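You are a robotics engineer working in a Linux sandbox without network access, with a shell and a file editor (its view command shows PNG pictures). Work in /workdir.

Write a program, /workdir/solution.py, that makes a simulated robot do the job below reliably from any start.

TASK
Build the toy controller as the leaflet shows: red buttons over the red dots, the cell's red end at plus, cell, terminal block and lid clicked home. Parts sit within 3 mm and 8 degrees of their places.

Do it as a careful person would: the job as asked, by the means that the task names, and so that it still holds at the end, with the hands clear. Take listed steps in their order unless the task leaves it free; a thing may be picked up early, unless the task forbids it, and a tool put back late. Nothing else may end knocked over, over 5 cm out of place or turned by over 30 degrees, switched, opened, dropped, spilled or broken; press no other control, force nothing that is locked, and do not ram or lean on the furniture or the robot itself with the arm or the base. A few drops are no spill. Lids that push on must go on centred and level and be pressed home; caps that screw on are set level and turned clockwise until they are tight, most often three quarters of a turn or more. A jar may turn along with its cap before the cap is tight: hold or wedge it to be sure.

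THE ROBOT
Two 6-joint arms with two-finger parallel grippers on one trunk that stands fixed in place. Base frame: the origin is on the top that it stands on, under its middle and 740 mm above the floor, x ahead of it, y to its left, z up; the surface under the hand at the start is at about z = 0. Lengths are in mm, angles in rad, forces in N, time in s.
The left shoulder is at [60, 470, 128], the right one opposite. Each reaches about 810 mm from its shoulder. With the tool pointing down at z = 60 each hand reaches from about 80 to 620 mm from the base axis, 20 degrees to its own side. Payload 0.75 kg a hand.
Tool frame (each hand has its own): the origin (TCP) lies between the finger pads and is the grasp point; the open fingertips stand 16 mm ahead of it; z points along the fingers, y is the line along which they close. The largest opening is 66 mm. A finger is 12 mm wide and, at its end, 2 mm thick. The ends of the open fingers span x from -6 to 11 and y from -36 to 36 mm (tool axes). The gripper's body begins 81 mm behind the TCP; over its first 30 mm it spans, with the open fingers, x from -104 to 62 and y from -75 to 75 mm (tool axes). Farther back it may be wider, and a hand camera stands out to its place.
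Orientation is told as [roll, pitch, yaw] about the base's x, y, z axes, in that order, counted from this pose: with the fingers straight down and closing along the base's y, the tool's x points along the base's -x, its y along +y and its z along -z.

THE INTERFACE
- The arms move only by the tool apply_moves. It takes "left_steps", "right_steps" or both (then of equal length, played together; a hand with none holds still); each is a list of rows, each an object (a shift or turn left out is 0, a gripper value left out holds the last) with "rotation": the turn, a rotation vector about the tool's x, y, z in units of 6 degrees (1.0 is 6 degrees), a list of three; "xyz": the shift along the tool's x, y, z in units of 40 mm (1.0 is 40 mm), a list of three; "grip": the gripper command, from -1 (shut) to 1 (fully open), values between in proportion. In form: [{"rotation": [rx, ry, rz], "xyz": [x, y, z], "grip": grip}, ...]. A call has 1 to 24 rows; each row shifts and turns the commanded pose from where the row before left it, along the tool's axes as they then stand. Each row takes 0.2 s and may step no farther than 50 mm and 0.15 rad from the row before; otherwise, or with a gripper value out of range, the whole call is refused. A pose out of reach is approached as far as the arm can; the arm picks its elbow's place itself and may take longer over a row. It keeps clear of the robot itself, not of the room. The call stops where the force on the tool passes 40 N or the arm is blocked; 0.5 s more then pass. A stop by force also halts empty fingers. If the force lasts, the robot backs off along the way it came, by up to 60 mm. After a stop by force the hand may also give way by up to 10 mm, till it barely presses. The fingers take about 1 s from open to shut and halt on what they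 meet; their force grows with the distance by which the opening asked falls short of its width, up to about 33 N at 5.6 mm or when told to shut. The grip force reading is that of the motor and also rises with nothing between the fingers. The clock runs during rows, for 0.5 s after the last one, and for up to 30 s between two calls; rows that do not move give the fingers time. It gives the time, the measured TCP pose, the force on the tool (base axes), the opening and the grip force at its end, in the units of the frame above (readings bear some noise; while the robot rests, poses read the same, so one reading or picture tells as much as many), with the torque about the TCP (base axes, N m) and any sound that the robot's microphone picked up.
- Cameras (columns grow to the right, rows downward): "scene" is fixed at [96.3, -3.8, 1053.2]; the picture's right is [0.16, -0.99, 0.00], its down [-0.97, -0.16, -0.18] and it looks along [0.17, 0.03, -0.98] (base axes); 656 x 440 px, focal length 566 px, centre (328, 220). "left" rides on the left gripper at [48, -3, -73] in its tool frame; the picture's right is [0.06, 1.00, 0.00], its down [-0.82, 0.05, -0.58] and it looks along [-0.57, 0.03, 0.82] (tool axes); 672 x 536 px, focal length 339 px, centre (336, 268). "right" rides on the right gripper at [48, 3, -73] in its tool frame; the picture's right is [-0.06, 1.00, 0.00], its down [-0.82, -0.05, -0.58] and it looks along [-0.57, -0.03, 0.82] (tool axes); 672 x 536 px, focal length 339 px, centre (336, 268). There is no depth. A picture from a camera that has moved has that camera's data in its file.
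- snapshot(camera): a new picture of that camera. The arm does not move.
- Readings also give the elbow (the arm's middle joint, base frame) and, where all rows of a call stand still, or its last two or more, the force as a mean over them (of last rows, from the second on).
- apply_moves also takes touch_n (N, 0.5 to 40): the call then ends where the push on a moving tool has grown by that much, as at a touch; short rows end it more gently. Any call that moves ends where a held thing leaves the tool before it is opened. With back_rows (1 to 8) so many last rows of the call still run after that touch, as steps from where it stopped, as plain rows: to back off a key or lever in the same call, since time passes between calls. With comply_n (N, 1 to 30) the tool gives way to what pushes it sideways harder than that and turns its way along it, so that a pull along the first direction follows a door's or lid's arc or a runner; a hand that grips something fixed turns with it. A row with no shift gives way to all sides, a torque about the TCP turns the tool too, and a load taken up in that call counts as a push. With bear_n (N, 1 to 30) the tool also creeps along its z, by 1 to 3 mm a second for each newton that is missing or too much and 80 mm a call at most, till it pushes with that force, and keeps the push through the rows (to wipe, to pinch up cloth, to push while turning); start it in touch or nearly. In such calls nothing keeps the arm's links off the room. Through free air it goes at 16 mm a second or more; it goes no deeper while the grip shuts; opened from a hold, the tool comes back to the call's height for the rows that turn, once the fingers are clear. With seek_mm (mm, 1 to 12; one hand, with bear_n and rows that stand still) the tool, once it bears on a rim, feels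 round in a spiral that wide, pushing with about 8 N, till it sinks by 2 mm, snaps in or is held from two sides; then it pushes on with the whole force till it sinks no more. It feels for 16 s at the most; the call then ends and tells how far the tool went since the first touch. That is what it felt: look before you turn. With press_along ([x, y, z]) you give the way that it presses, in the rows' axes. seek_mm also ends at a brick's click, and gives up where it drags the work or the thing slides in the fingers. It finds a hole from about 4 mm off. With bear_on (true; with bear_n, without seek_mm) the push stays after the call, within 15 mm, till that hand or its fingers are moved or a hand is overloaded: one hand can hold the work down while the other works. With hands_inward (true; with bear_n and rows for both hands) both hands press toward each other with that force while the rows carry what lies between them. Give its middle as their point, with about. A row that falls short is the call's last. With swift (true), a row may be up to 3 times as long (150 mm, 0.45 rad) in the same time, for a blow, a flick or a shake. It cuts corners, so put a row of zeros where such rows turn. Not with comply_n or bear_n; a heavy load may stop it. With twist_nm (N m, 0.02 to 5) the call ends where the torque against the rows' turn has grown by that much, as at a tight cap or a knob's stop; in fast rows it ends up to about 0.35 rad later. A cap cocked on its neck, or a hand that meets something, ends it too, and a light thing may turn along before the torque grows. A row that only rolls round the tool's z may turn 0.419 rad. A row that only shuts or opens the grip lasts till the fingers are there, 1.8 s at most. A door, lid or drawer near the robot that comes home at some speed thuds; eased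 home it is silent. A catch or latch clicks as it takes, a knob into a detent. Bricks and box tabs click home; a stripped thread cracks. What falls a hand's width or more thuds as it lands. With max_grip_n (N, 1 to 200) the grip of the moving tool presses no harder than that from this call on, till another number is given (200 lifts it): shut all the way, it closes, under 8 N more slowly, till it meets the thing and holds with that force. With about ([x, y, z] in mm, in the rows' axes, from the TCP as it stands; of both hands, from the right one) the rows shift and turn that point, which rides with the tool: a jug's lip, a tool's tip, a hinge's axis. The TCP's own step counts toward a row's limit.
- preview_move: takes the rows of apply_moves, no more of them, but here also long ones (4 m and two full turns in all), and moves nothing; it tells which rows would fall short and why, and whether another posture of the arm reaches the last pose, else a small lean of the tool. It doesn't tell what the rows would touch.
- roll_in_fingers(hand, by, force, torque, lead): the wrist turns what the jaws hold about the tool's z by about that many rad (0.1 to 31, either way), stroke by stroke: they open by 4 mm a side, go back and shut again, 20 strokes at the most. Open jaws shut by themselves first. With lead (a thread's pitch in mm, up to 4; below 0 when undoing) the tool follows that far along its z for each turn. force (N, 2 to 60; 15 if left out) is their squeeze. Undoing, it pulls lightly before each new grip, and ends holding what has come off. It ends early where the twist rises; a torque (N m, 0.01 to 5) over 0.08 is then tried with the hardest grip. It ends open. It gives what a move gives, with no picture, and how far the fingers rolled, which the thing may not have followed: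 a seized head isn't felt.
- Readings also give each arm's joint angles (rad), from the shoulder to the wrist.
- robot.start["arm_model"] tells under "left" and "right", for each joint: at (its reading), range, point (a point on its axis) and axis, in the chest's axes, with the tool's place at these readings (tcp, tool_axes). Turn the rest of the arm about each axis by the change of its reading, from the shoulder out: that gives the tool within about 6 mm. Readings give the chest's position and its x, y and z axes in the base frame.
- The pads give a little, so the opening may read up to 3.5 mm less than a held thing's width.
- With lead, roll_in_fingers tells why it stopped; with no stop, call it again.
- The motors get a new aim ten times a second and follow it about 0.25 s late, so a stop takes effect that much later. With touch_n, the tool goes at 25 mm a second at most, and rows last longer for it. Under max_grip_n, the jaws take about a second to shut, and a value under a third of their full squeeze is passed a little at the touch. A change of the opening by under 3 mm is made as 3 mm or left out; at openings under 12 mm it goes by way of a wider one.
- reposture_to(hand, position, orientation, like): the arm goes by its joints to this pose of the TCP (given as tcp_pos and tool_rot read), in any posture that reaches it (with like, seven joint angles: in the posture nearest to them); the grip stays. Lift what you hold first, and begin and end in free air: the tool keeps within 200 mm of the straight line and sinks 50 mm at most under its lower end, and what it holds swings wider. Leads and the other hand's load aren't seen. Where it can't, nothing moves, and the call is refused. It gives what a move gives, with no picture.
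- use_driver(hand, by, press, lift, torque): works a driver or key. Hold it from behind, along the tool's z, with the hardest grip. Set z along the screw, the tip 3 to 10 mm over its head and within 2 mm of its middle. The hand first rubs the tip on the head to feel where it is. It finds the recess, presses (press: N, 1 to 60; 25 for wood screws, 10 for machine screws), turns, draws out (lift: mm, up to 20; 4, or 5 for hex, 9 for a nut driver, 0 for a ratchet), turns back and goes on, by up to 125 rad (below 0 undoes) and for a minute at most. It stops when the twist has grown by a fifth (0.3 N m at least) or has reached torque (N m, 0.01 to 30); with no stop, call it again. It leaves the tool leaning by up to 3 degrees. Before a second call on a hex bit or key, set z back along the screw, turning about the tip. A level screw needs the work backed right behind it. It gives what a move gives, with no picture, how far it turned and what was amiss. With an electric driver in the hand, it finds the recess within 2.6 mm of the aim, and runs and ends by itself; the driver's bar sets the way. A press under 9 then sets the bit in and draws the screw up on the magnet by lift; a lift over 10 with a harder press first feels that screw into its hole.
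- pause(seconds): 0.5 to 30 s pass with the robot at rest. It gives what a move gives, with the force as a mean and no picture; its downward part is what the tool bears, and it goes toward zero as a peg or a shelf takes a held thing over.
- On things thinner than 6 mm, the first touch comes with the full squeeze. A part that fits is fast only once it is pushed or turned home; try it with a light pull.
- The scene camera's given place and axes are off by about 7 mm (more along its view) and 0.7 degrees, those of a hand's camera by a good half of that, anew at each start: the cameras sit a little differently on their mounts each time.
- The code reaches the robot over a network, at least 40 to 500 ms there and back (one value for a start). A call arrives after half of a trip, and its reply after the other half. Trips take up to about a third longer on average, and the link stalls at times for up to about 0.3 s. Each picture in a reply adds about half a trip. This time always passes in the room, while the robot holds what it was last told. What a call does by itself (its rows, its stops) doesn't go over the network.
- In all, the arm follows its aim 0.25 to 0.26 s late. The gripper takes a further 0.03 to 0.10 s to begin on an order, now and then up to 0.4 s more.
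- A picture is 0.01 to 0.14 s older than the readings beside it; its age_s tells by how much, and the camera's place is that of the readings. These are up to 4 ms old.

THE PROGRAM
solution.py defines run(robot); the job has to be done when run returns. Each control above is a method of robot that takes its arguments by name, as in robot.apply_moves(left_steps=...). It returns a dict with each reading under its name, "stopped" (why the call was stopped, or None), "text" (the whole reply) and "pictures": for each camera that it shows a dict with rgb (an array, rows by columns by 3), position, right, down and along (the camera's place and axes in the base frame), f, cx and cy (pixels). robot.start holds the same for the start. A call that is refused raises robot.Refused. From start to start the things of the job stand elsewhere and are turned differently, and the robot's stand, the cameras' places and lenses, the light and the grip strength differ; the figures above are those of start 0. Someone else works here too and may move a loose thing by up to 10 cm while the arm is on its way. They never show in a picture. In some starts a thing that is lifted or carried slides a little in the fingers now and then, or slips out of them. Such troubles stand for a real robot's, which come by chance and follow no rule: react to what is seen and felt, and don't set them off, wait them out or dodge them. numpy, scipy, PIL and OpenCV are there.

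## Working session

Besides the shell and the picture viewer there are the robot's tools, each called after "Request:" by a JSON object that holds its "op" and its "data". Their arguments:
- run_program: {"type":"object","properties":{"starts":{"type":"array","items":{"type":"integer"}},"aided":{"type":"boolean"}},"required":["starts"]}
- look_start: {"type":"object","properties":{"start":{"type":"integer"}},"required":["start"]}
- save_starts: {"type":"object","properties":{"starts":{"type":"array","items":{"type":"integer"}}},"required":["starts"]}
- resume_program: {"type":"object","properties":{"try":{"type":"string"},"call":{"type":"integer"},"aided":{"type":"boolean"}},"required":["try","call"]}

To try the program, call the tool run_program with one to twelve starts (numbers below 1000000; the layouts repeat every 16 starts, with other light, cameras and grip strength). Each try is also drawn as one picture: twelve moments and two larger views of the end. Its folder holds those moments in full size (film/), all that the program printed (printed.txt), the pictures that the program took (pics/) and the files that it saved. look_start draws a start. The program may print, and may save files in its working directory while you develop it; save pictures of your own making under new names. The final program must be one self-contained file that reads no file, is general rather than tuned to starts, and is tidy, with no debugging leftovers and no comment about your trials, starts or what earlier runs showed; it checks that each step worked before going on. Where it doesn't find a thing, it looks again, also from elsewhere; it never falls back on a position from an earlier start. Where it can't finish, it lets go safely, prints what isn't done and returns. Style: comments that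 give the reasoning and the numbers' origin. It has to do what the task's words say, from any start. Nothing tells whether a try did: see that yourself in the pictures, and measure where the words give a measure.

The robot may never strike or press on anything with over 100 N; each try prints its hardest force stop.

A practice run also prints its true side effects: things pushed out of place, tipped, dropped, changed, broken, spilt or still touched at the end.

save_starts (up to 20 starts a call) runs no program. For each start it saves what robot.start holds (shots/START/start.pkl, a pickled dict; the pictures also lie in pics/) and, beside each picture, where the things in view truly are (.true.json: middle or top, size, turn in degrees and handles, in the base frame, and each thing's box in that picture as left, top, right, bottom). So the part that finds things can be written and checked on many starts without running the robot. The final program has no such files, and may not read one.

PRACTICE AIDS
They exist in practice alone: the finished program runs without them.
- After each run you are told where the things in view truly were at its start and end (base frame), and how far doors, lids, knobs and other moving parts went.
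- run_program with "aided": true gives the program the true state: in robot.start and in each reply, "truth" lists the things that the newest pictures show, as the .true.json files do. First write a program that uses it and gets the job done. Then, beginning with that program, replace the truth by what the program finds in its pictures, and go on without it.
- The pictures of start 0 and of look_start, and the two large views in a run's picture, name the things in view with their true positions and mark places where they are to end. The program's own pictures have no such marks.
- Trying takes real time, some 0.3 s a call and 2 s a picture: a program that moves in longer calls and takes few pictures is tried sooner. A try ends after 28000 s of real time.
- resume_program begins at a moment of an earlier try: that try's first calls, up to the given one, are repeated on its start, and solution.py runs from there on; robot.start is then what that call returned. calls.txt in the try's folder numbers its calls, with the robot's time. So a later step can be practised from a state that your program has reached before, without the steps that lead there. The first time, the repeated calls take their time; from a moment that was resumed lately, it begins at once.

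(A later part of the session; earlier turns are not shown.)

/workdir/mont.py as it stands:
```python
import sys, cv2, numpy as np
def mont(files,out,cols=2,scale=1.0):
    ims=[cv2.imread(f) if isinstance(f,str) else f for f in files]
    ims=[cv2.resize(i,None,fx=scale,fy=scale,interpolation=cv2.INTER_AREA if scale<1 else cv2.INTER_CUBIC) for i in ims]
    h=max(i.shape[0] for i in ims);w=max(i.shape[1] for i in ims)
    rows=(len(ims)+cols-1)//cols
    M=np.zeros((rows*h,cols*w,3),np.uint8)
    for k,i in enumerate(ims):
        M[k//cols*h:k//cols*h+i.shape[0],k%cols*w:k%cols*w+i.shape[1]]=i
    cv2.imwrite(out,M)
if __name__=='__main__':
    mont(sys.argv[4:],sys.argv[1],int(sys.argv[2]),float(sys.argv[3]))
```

View /workdir/v/a.png

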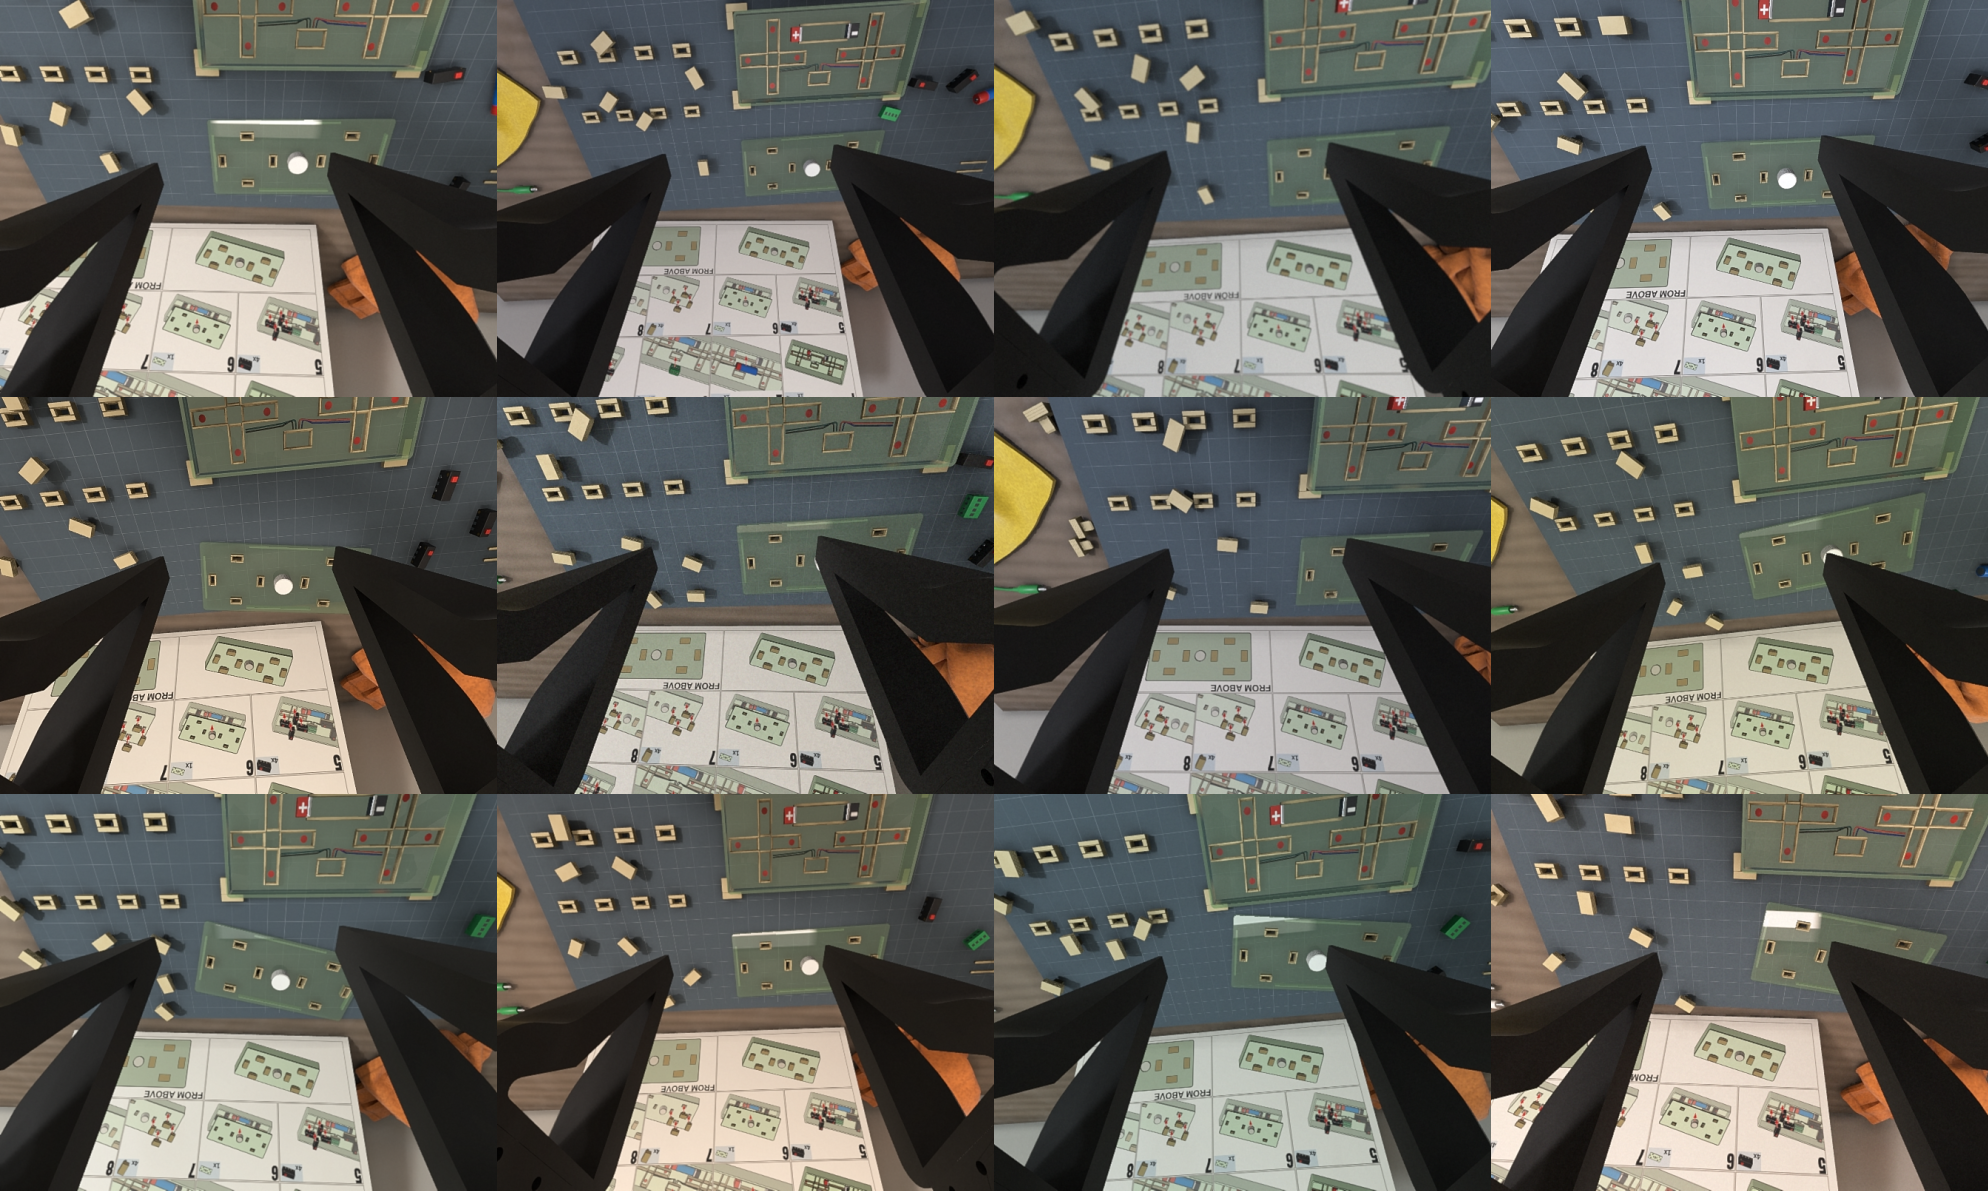

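```bash
cd /workdir; cat > base_x.py <<'E'
import numpy as np, pickle
from scipy.spatial.transform import Rotation as Rot
R0=np.diag([-1.,1.,-1.])
def rpy2R(r): return Rot.from_euler('xyz',r).as_matrix()@R0
def pose(rep,h): return np.array(rep[h+'_tcp_pos'],float), rpy2R(rep[h+'_tool_rot'])
def rows_to(p0,Ra,p1,Rb,step=40,grip=None,nmin=1):
    rv=Rot.from_matrix(Ra.T@Rb).as_rotvec()
    n=int(max(nmin,np.ceil(np.linalg.norm(p1-p0)/step),np.ceil(np.linalg.norm(rv)/0.14)))
    rows=[];R=Ra.copy()
    for i in range(n):
        d=R.T@((p1-p0)/n)
        r={'xyz':(d/40).tolist(),'rotation':(rv/n/np.radians(6)).tolist()}
        if grip is not None: r['grip']=grip
        rows.append(r); R=R@Rot.from_rotvec(rv/n).as_matrix()
    return rows
class A:
    def __init__(s,robot):
        s.r=robot; s.rep=robot.start
        s.cmd={h:pose(s.rep,h) for h in('left','right')}
    def go(s,h,p,rpy,step=40,grip=None,**k):
        p=np.array(p,float);R=rpy2R(np.radians(rpy))
        rows=rows_to(*s.cmd[h],p,R,step,grip)
        for i in range(0,len(rows),24):
            s.rep=s.r.apply_moves(**{h+'_steps':rows[i:i+24]},**k)
        s.cmd[h]=(p,R)
        print(h,p,rpy,'->',s.rep[h+'_tcp_pos'],np.degrees(s.rep[h+'_tool_rot']).round(1),s.rep[h+'_ft_force'],s.rep['stopped'],s.rep['t'],list(s.rep.get('pictures',{})))
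        return s.rep
E
cat base_x.py > solution.py; cat >> solution.py <<'E'
def run(robot):
    a=A(robot)
    print(robot.start.keys())
    for t in robot.start.get('truth',[]): print(t)
    r=a.go('right',[330,-50,250],[0,-20,0]); print(r['text']); print(r.keys())
    r=robot.snapshot(camera='right'); print(r['text']); print(r.keys())
    a.go('right',[440,-100,200],[0,-20,0]); robot.snapshot(camera='right')
    a.go('right',[460,-160,180],[0,-20,0]); robot.snapshot(camera='right')
    a.go('right',[460,-40,180],[0,-20,0]); robot.snapshot(camera='right')
    a.go('right',[460,-100,130],[0,-10,0]); robot.snapshot(camera='right')
    a.go('right',[290,0,150],[0,20,0]); r=robot.snapshot(camera='right')
    for t in r.get('truth',[]): print(t)
    a.go('right',[290,0,90],[0,20,0]); robot.snapshot(camera='right')
    a.go('right',[290,-40,70],[0,0,0]); robot.snapshot(camera='right')
    a.go('right',[440,0,90],[0,20,0]); robot.snapshot(camera='right')
    a.go('right',[350,-180,80],[0,0,0]); robot.snapshot(camera='right')
    a.go('left',[300,340,80],[0,0,0]); robot.snapshot(camera='left')
    a.go('left',[270,190,60],[0,0,0]); r=robot.snapshot(camera='left')
    for t in r.get('truth',[]): print(t)
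    robot.snapshot(camera='scene')
E
```

```text
(no output)
```

Request:
{"op": "run_program", "data": {"starts": [0], "aided": true}}

```text
start 0: the program ran to its end; ended at 20 s after 25 calls; force stops 0; side effects: none; picture: runs/003_start0/film.png
truly, at the start (base frame, mm): large micro switch middle [303.0, 322.0, 20.0], turned 154.0 degrees; large micro switch middle [169.0, 199.0, 9.0], turned -59.0 degrees; large micro switch middle [208.0, 250.0, 20.0], turned -80.0 degrees; large micro switch middle [313.0, 376.0, 5.0], turned 166.0 degrees; large micro switch middle [355.0, 312.0, 20.0], turned 177.0 degrees; large micro switch middle [336.0, 147.0, 20.0], turned 100.0 degrees; large micro switch middle [463.0, 216.0, 20.0], turned -5.0 degrees; large micro switch middle [374.0, 269.0, 20.0], turned -96.0 degrees; wooden key pad middle [268.0, -150.0, 21.0], turned -90.0 degrees; wooden key pad middle [290.0, -192.0, 21.0], turned -69.0 degrees; wooden key pad middle [453.0, -174.0, 21.0], turned 14.0 degrees; wooden key pad middle [431.0, -204.0, 21.0], turned -166.0 degrees; wooden key pad middle [399.0, -307.0, 21.0], turned 167.0 degrees; wooden key pad middle [362.0, -153.0, 21.0], turned -145.0 degrees; wooden key pad middle [375.0, -242.0, 21.0], turned 147.0 degrees; rechargeable cell middle [348.0, 211.0, 18.0], turned 20.0 degrees
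truly, at the end (base frame, mm): large micro switch middle [303.0, 322.0, 20.0], turned 154.0 degrees; large micro switch middle [169.0, 199.0, 9.0], turned -59.0 degrees; large micro switch middle [208.0, 250.0, 20.0], turned -80.0 degrees; large micro switch middle [313.0, 376.0, 5.0], turned 166.0 degrees; large micro switch middle [355.0, 312.0, 20.0], turned 177.0 degrees; large micro switch middle [336.0, 147.0, 20.0], turned 100.0 degrees; large micro switch middle [463.0, 216.0, 20.0], turned -5.0 degrees; large micro switch middle [374.0, 269.0, 20.0], turned -96.0 degrees; wooden key pad middle [268.0, -150.0, 21.0], turned -90.0 degrees; wooden key pad middle [290.0, -192.0, 21.0], turned -69.0 degrees; wooden key pad middle [453.0, -174.0, 21.0], turned 14.0 degrees; wooden key pad middle [301.0, -320.0, 21.0], turned -118.0 degrees; wooden key pad middle [431.0, -204.0, 21.0], turned -166.0 degrees; wooden key pad middle [399.0, -307.0, 21.0], turned 167.0 degrees; wooden key pad middle [362.0, -153.0, 21.0], turned -145.0 degrees; wooden key pad middle [375.0, -242.0, 21.0], turned 147.0 degrees
.0] None 15.7 []
left [300. 340.  80.] [0, 0, 0] -> [305.0, 336.4, 85.6] [-0.4 -0.5  0.1] [-0.7, -0.6, 1.4] None 17.8 []
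left [270. 190.  60.] [0, 0, 0] -> [270.5, 192.4, 59.6] [0.1 0.  0. ] [-3.0, 3.7, -0.8] None 19.5 []
{'name': 'large micro switch', 'centre': [303.0, 322.0, 20.0], 'size': [28.0, 10.0, 19.0], 'yaw': 154.0, 'tilt': 0, 'foot_top_z': [11.0, 30.0]}
{'name': 'large micro switch', 'centre': [169.0, 199.0, 9.0], 'size': [28.0, 10.0, 19.0], 'yaw': -59.0, 'tilt': 0, 'foot_top_z': [0.0, 19.0]}
{'name': 'large micro switch', 'centre': [208.0, 250.0, 20.0], 'size': [28.0, 10.0, 19.0], 'yaw': -80.0, 'tilt': 0, 'foot_top_z': [11.0, 30.0]}
{'name': 'large micro switch', 'centre': [313.0, 376.0, 5.0], 'size': [28.0, 10.0, 19.0], 'yaw': 166.0, 'tilt': 90, 'foot_top_z': [0.0, 10.0]}
{'name': 'large micro switch', 'centre': [355.0, 312.0, 20.0], 'size': [28.0, 10.0, 19.0], 'yaw': 177.0, 'tilt': 0, 'foot_top_z': [11.0, 30.0]}
{'name': 'large micro switch', 'centre': [336.0, 147.0, 20.0], 'size': [28.0, 10.0, 19.0], 'yaw': 100.0, 'tilt': 0, 'foot_top_z': [11.0, 30.0]}
{'name': 'large micro switch', 'centre': [463.0, 216.0, 20.0], 'size': [28.0, 10.0, 19.0], 'yaw': -5.0, 'tilt': 0, 'foot_top_z': [11.0, 30.0]}
{'name': 'large micro switch', 'centre': [374.0, 269.0, 20.0], 'size': [28.0, 10.0, 19.0], 'yaw': -96.0, 'tilt': 0, 'foot_top_z': [11.0, 30.0]}
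{'name': 'wooden key pad', 'centre': [268.0, -150.0, 21.0], 'size': [22.0, 13.0, 20.0], 'yaw': -90.0, 'tilt': 0, 'foot_top_z': [11.0, 31.0]}
{'name': 'wooden key pad', 'centre': [290.0, -192.0, 21.0], 'size': [22.0, 13.0, 20.0], 'yaw': -69.0, 'tilt': 0, 'foot_top_z': [11.0, 31.0]}
{'name': 'wooden key pad', 'centre': [453.0, -174.0, 21.0], 'size': [22.0, 13.0, 20.0], 'yaw': 14.0, 'tilt': 0, 'foot_top_z': [11.0, 31.0]}
{'name': 'wooden key pad', 'centre': [301.0, -320.0, 21.0], 'size': [22.0, 13.0, 20.0], 'yaw': -118.0, 'tilt': 0, 'foot_top_z': [11.0, 31.0]}
{'name': 'wooden key pad', 'centre': [431.0, -204.0, 21.0], 'size': [22.0, 13.0, 20.0], 'yaw': -166.0, 'tilt': 0, 'foot_top_z': [11.0, 31.0]}
{'name': 'wooden key pad', 'centre': [399.0, -307.0, 21.0], 'size': [22.0, 13.0, 20.0], 'yaw': 167.0, 'tilt': 0, 'foot_top_z': [11.0, 31.0]}
{'name': 'wooden key pad', 'centre': [362.0, -153.0, 21.0], 'size': [22.0, 13.0, 20.0], 'yaw': -145.0, 'tilt': 0, 'foot_top_z': [11.0, 31.0]}
{'name': 'wooden key pad', 'centre': [375.0, -242.0, 21.0], 'size': [22.0, 13.0, 20.0], 'yaw': 147.0, 'tilt': 0, 'foot_top_z': [11.0, 31.0]}
```

```bash
cd /workdir/runs/003_start0; ls . pics film; grep -v "^{'name" printed.txt | cut -c1-600; cat calls.txt | head -5|cut -c1-300
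```

```text
.:
calls.txt
film
film.png
pics
printed.txt
solution.py

film:
00_0s.png
01_0s.png
02_6s.png
03_6s.png
04_12s.png
05_12s.png
06_18s.png
07_18s.png
08_20s.png
09_20s.png
10_20s.png
11_20s.png

pics:
000_left.json
000_left.png
000_right.json
000_right.png
000_scene.json
000_scene.png
002_right.json
002_right.png
004_right.json
004_right.png
006_right.json
006_right.png
009_right.json
009_right.png
011_right.json
011_right.png
013_right.json
013_right.png
015_right.json
015_right.png
018_right.json
018_right.png
020_right.json
020_right.png
022_right.json
022_right.png
025_left.json
025_left.png
027_left.json
027_left.png
028_scene.json
028_scene.png
dict_keys(['stopped', 'text', 't', 'left_tcp_pos', 'left_tool_rot', 'left_ft_force', 'left_ft_torque', 'left_opening', 'left_grasp_force', 'left_joint angles', 'left_elbow', 'right_tcp_pos', 'right_tool_rot', 'right_ft_force', 'right_ft_torque', 'right_opening', 'right_grasp_force', 'right_joint angles', 'right_elbow', 'chest position', 'chest axes', 'truth', 'pictures', 'arm_model'])
right [330. -50. 250.] [0, -20, 0] -> [330.6, -48.4, 246.4] [ -0.6 -19.5   0.5] [4.7, 9.4, 4.2] None 1.2 []
t: 1.2
left_tcp_pos: [321.1, 268.3, 281.2]
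left_tool_rot: [0.012, 0.016, -0.002]
left_ft_force: [-1.5, 1.7, -1.3]
left_ft_torque: [-0.07, -0.09, 0.0]
left_opening: 66.0
left_grasp_force: 0.0
left_joint angles: [0.658, -0.07, 0.0, 1.477, 0.0, 1.758, 0.654]
left_elbow: [89.8, 447.0, 430.7]
right_tcp_pos: [330.6, -48.4, 246.4]
right_tool_rot: [-0.01, -0.34, 0.009]
right_ft_force: [4.7, 9.4, 4.2]
right_ft_torque: [-0.06, 0.04, 0.07]
right_opening: 66.0
right_grasp_force: 0.1
right_joint angles: [1.122, 0.412, 0.0, 0.972, -0.309, 1.611, 1.079]
right_elbow: [136.0, -312.1, 379.1]
right joints allow a turn about the tool's z of: [1.92, -4.014]
chest position: [0.0, -0.1, 128.1]
chest axes: [[1.0, 0.0, 0.0], [0.0, 1.0, 0.0], [0.0, 0.0, 1.0]]
dict_keys(['stopped', 'text', 't', 'left_tcp_pos', 'left_tool_rot', 'left_ft_force', 'left_ft_torque', 'left_opening', 'left_grasp_force', 'left_joint angles', 'left_elbow', 'right_tcp_pos', 'right_tool_rot', 'right_ft_force', 'right_ft_torque', 'right_opening', 'right_grasp_force', 'right_joint angles', 'right_elbow', "right joints allow a turn about the tool's z of", 'chest position', 'chest axes', 'truth', 'pictures'])
taken
dict_keys(['stopped', 'text', 'taken', 'truth', 'pictures'])
right [ 440. -100.  200.] [0, -20, 0] -> [439.4, -102.5, 207.1] [  0.6 -20.4  -0.5] [0.7, 0.4, 2.0] None 2.9 []
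right [ 460. -160.  180.] [0, -20, 0] -> [458.8, -159.0, 173.8] [ -0.2 -19.4  -0.3] [6.9, 6.0, 2.2] None 4.2 []
right [460. -40. 180.] [0, -20, 0] -> [457.9, -41.5, 178.9] [ -0.2 -19.6   0.6] [-7.4, -9.5, -3.0] None 5.6 []
right [ 460. -100.  130.] [0, -10, 0] -> [460.5, -100.4, 122.3] [-0.4 -9.4 -0.3] [8.4, 9.5, 1.3] None 6.9 []
right [290.   0. 150.] [0, 20, 0] -> [288.3, -2.5, 152.8] [ 0.  19.4  0.1] [-6.9, -12.0, -3.6] None 8.8 []
right [290.   0.  90.] [0, 20, 0] -> [289.6, 0.4, 86.9] [-0.4 19.9 -0.3] [5.4, 8.2, 2.2] None 10.1 []
right [290. -40.  70.] [0, 0, 0] -> [291.9, -40.4, 65.4] [-0.3  0.7  0.2] [4.5, 7.4, -0.4] None 11.5 []
right [440.   0.  90.] [0, 20, 0] -> [384.3, -16.3, 82.2] [-0.3 13.4  0.2] [-4.8, -5.2, -0.3] None 13.2 []
right [ 350. -180.   80.] [0, 0, 0] -> [304.9, -192.7, 59.5] [ 0.  -6.6  0.1] [4.2, 5.0, -1.0] None 15.7 []
left [300. 340.  80.] [0, 0, 0] -> [305.0, 336.4, 85.6] [-0.4 -0.5  0.1] [-0.7, -0.6, 1.4] None 17.8 []
left [270. 190.  60.] [0, 0, 0] -> [270.5, 192.4, 59.6] [0.1 0.  0. ] [-3.0, 3.7, -0.8] None 19.5 []
1 1.2 s apply_moves
2 1.4 s snapshot
3 2.9 s apply_moves
4 3.0 s snapshot
5 4.2 s apply_moves
```

View /workdir/runs/003_start0/film.png

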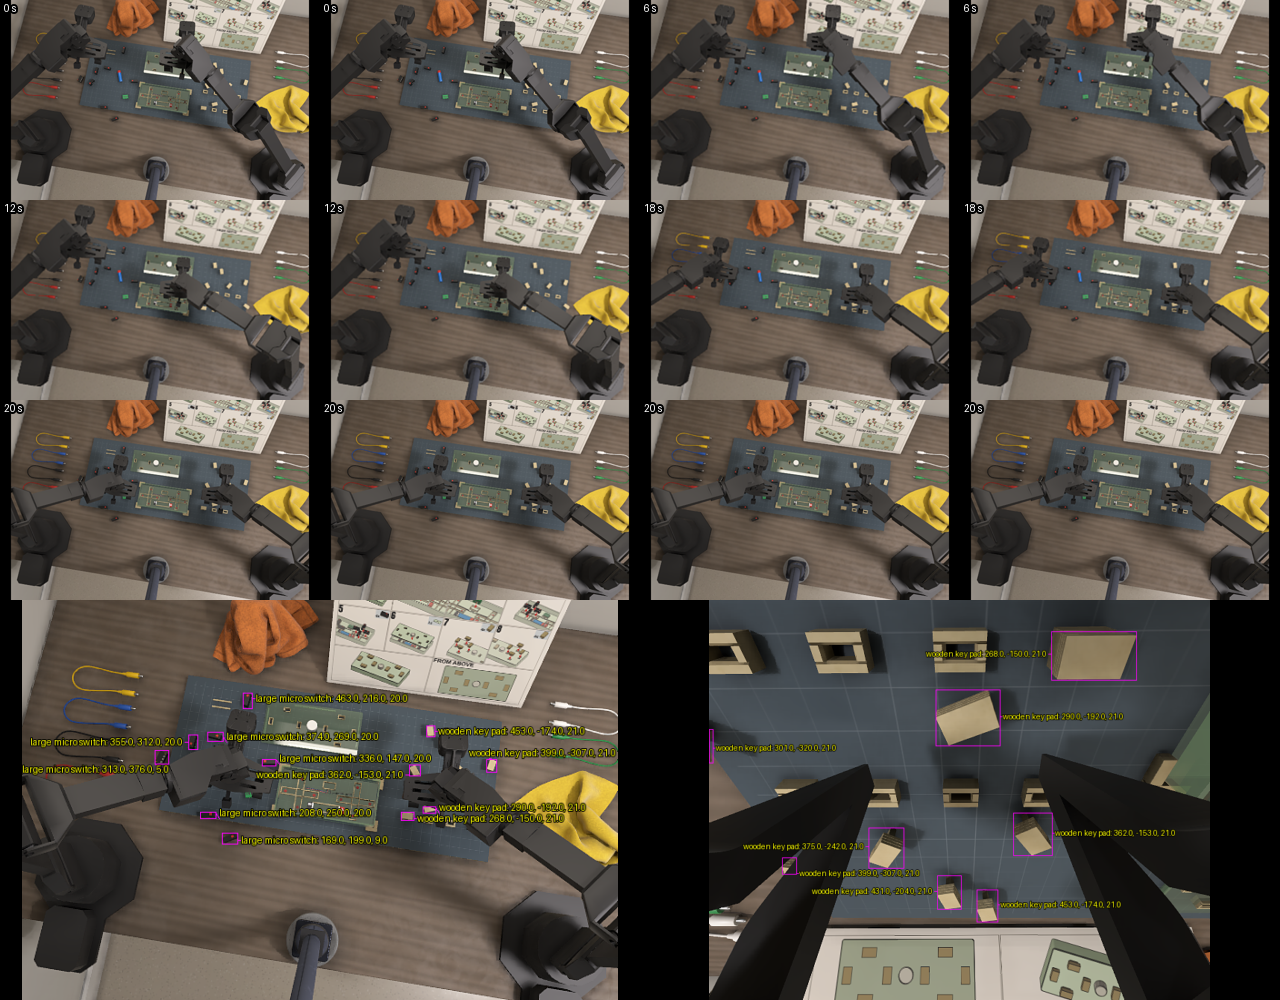

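```bash
cd /workdir; python3 - <<'E'
import cv2
from mont import mont
P='runs/003_start0/pics/'
mont([cv2.rotate(cv2.imread(P+f'{n:03d}_right.png'),cv2.ROTATE_180) for n in (2,4,6,9)],'v/a.png',2,1.4)
mont([cv2.imread(P+f) for f in ('013_right.png','015_right.png','018_right.png','020_right.png','025_left.png','027_left.png')],'v/b.png',3,1)
E
```

```text
(no output)
```

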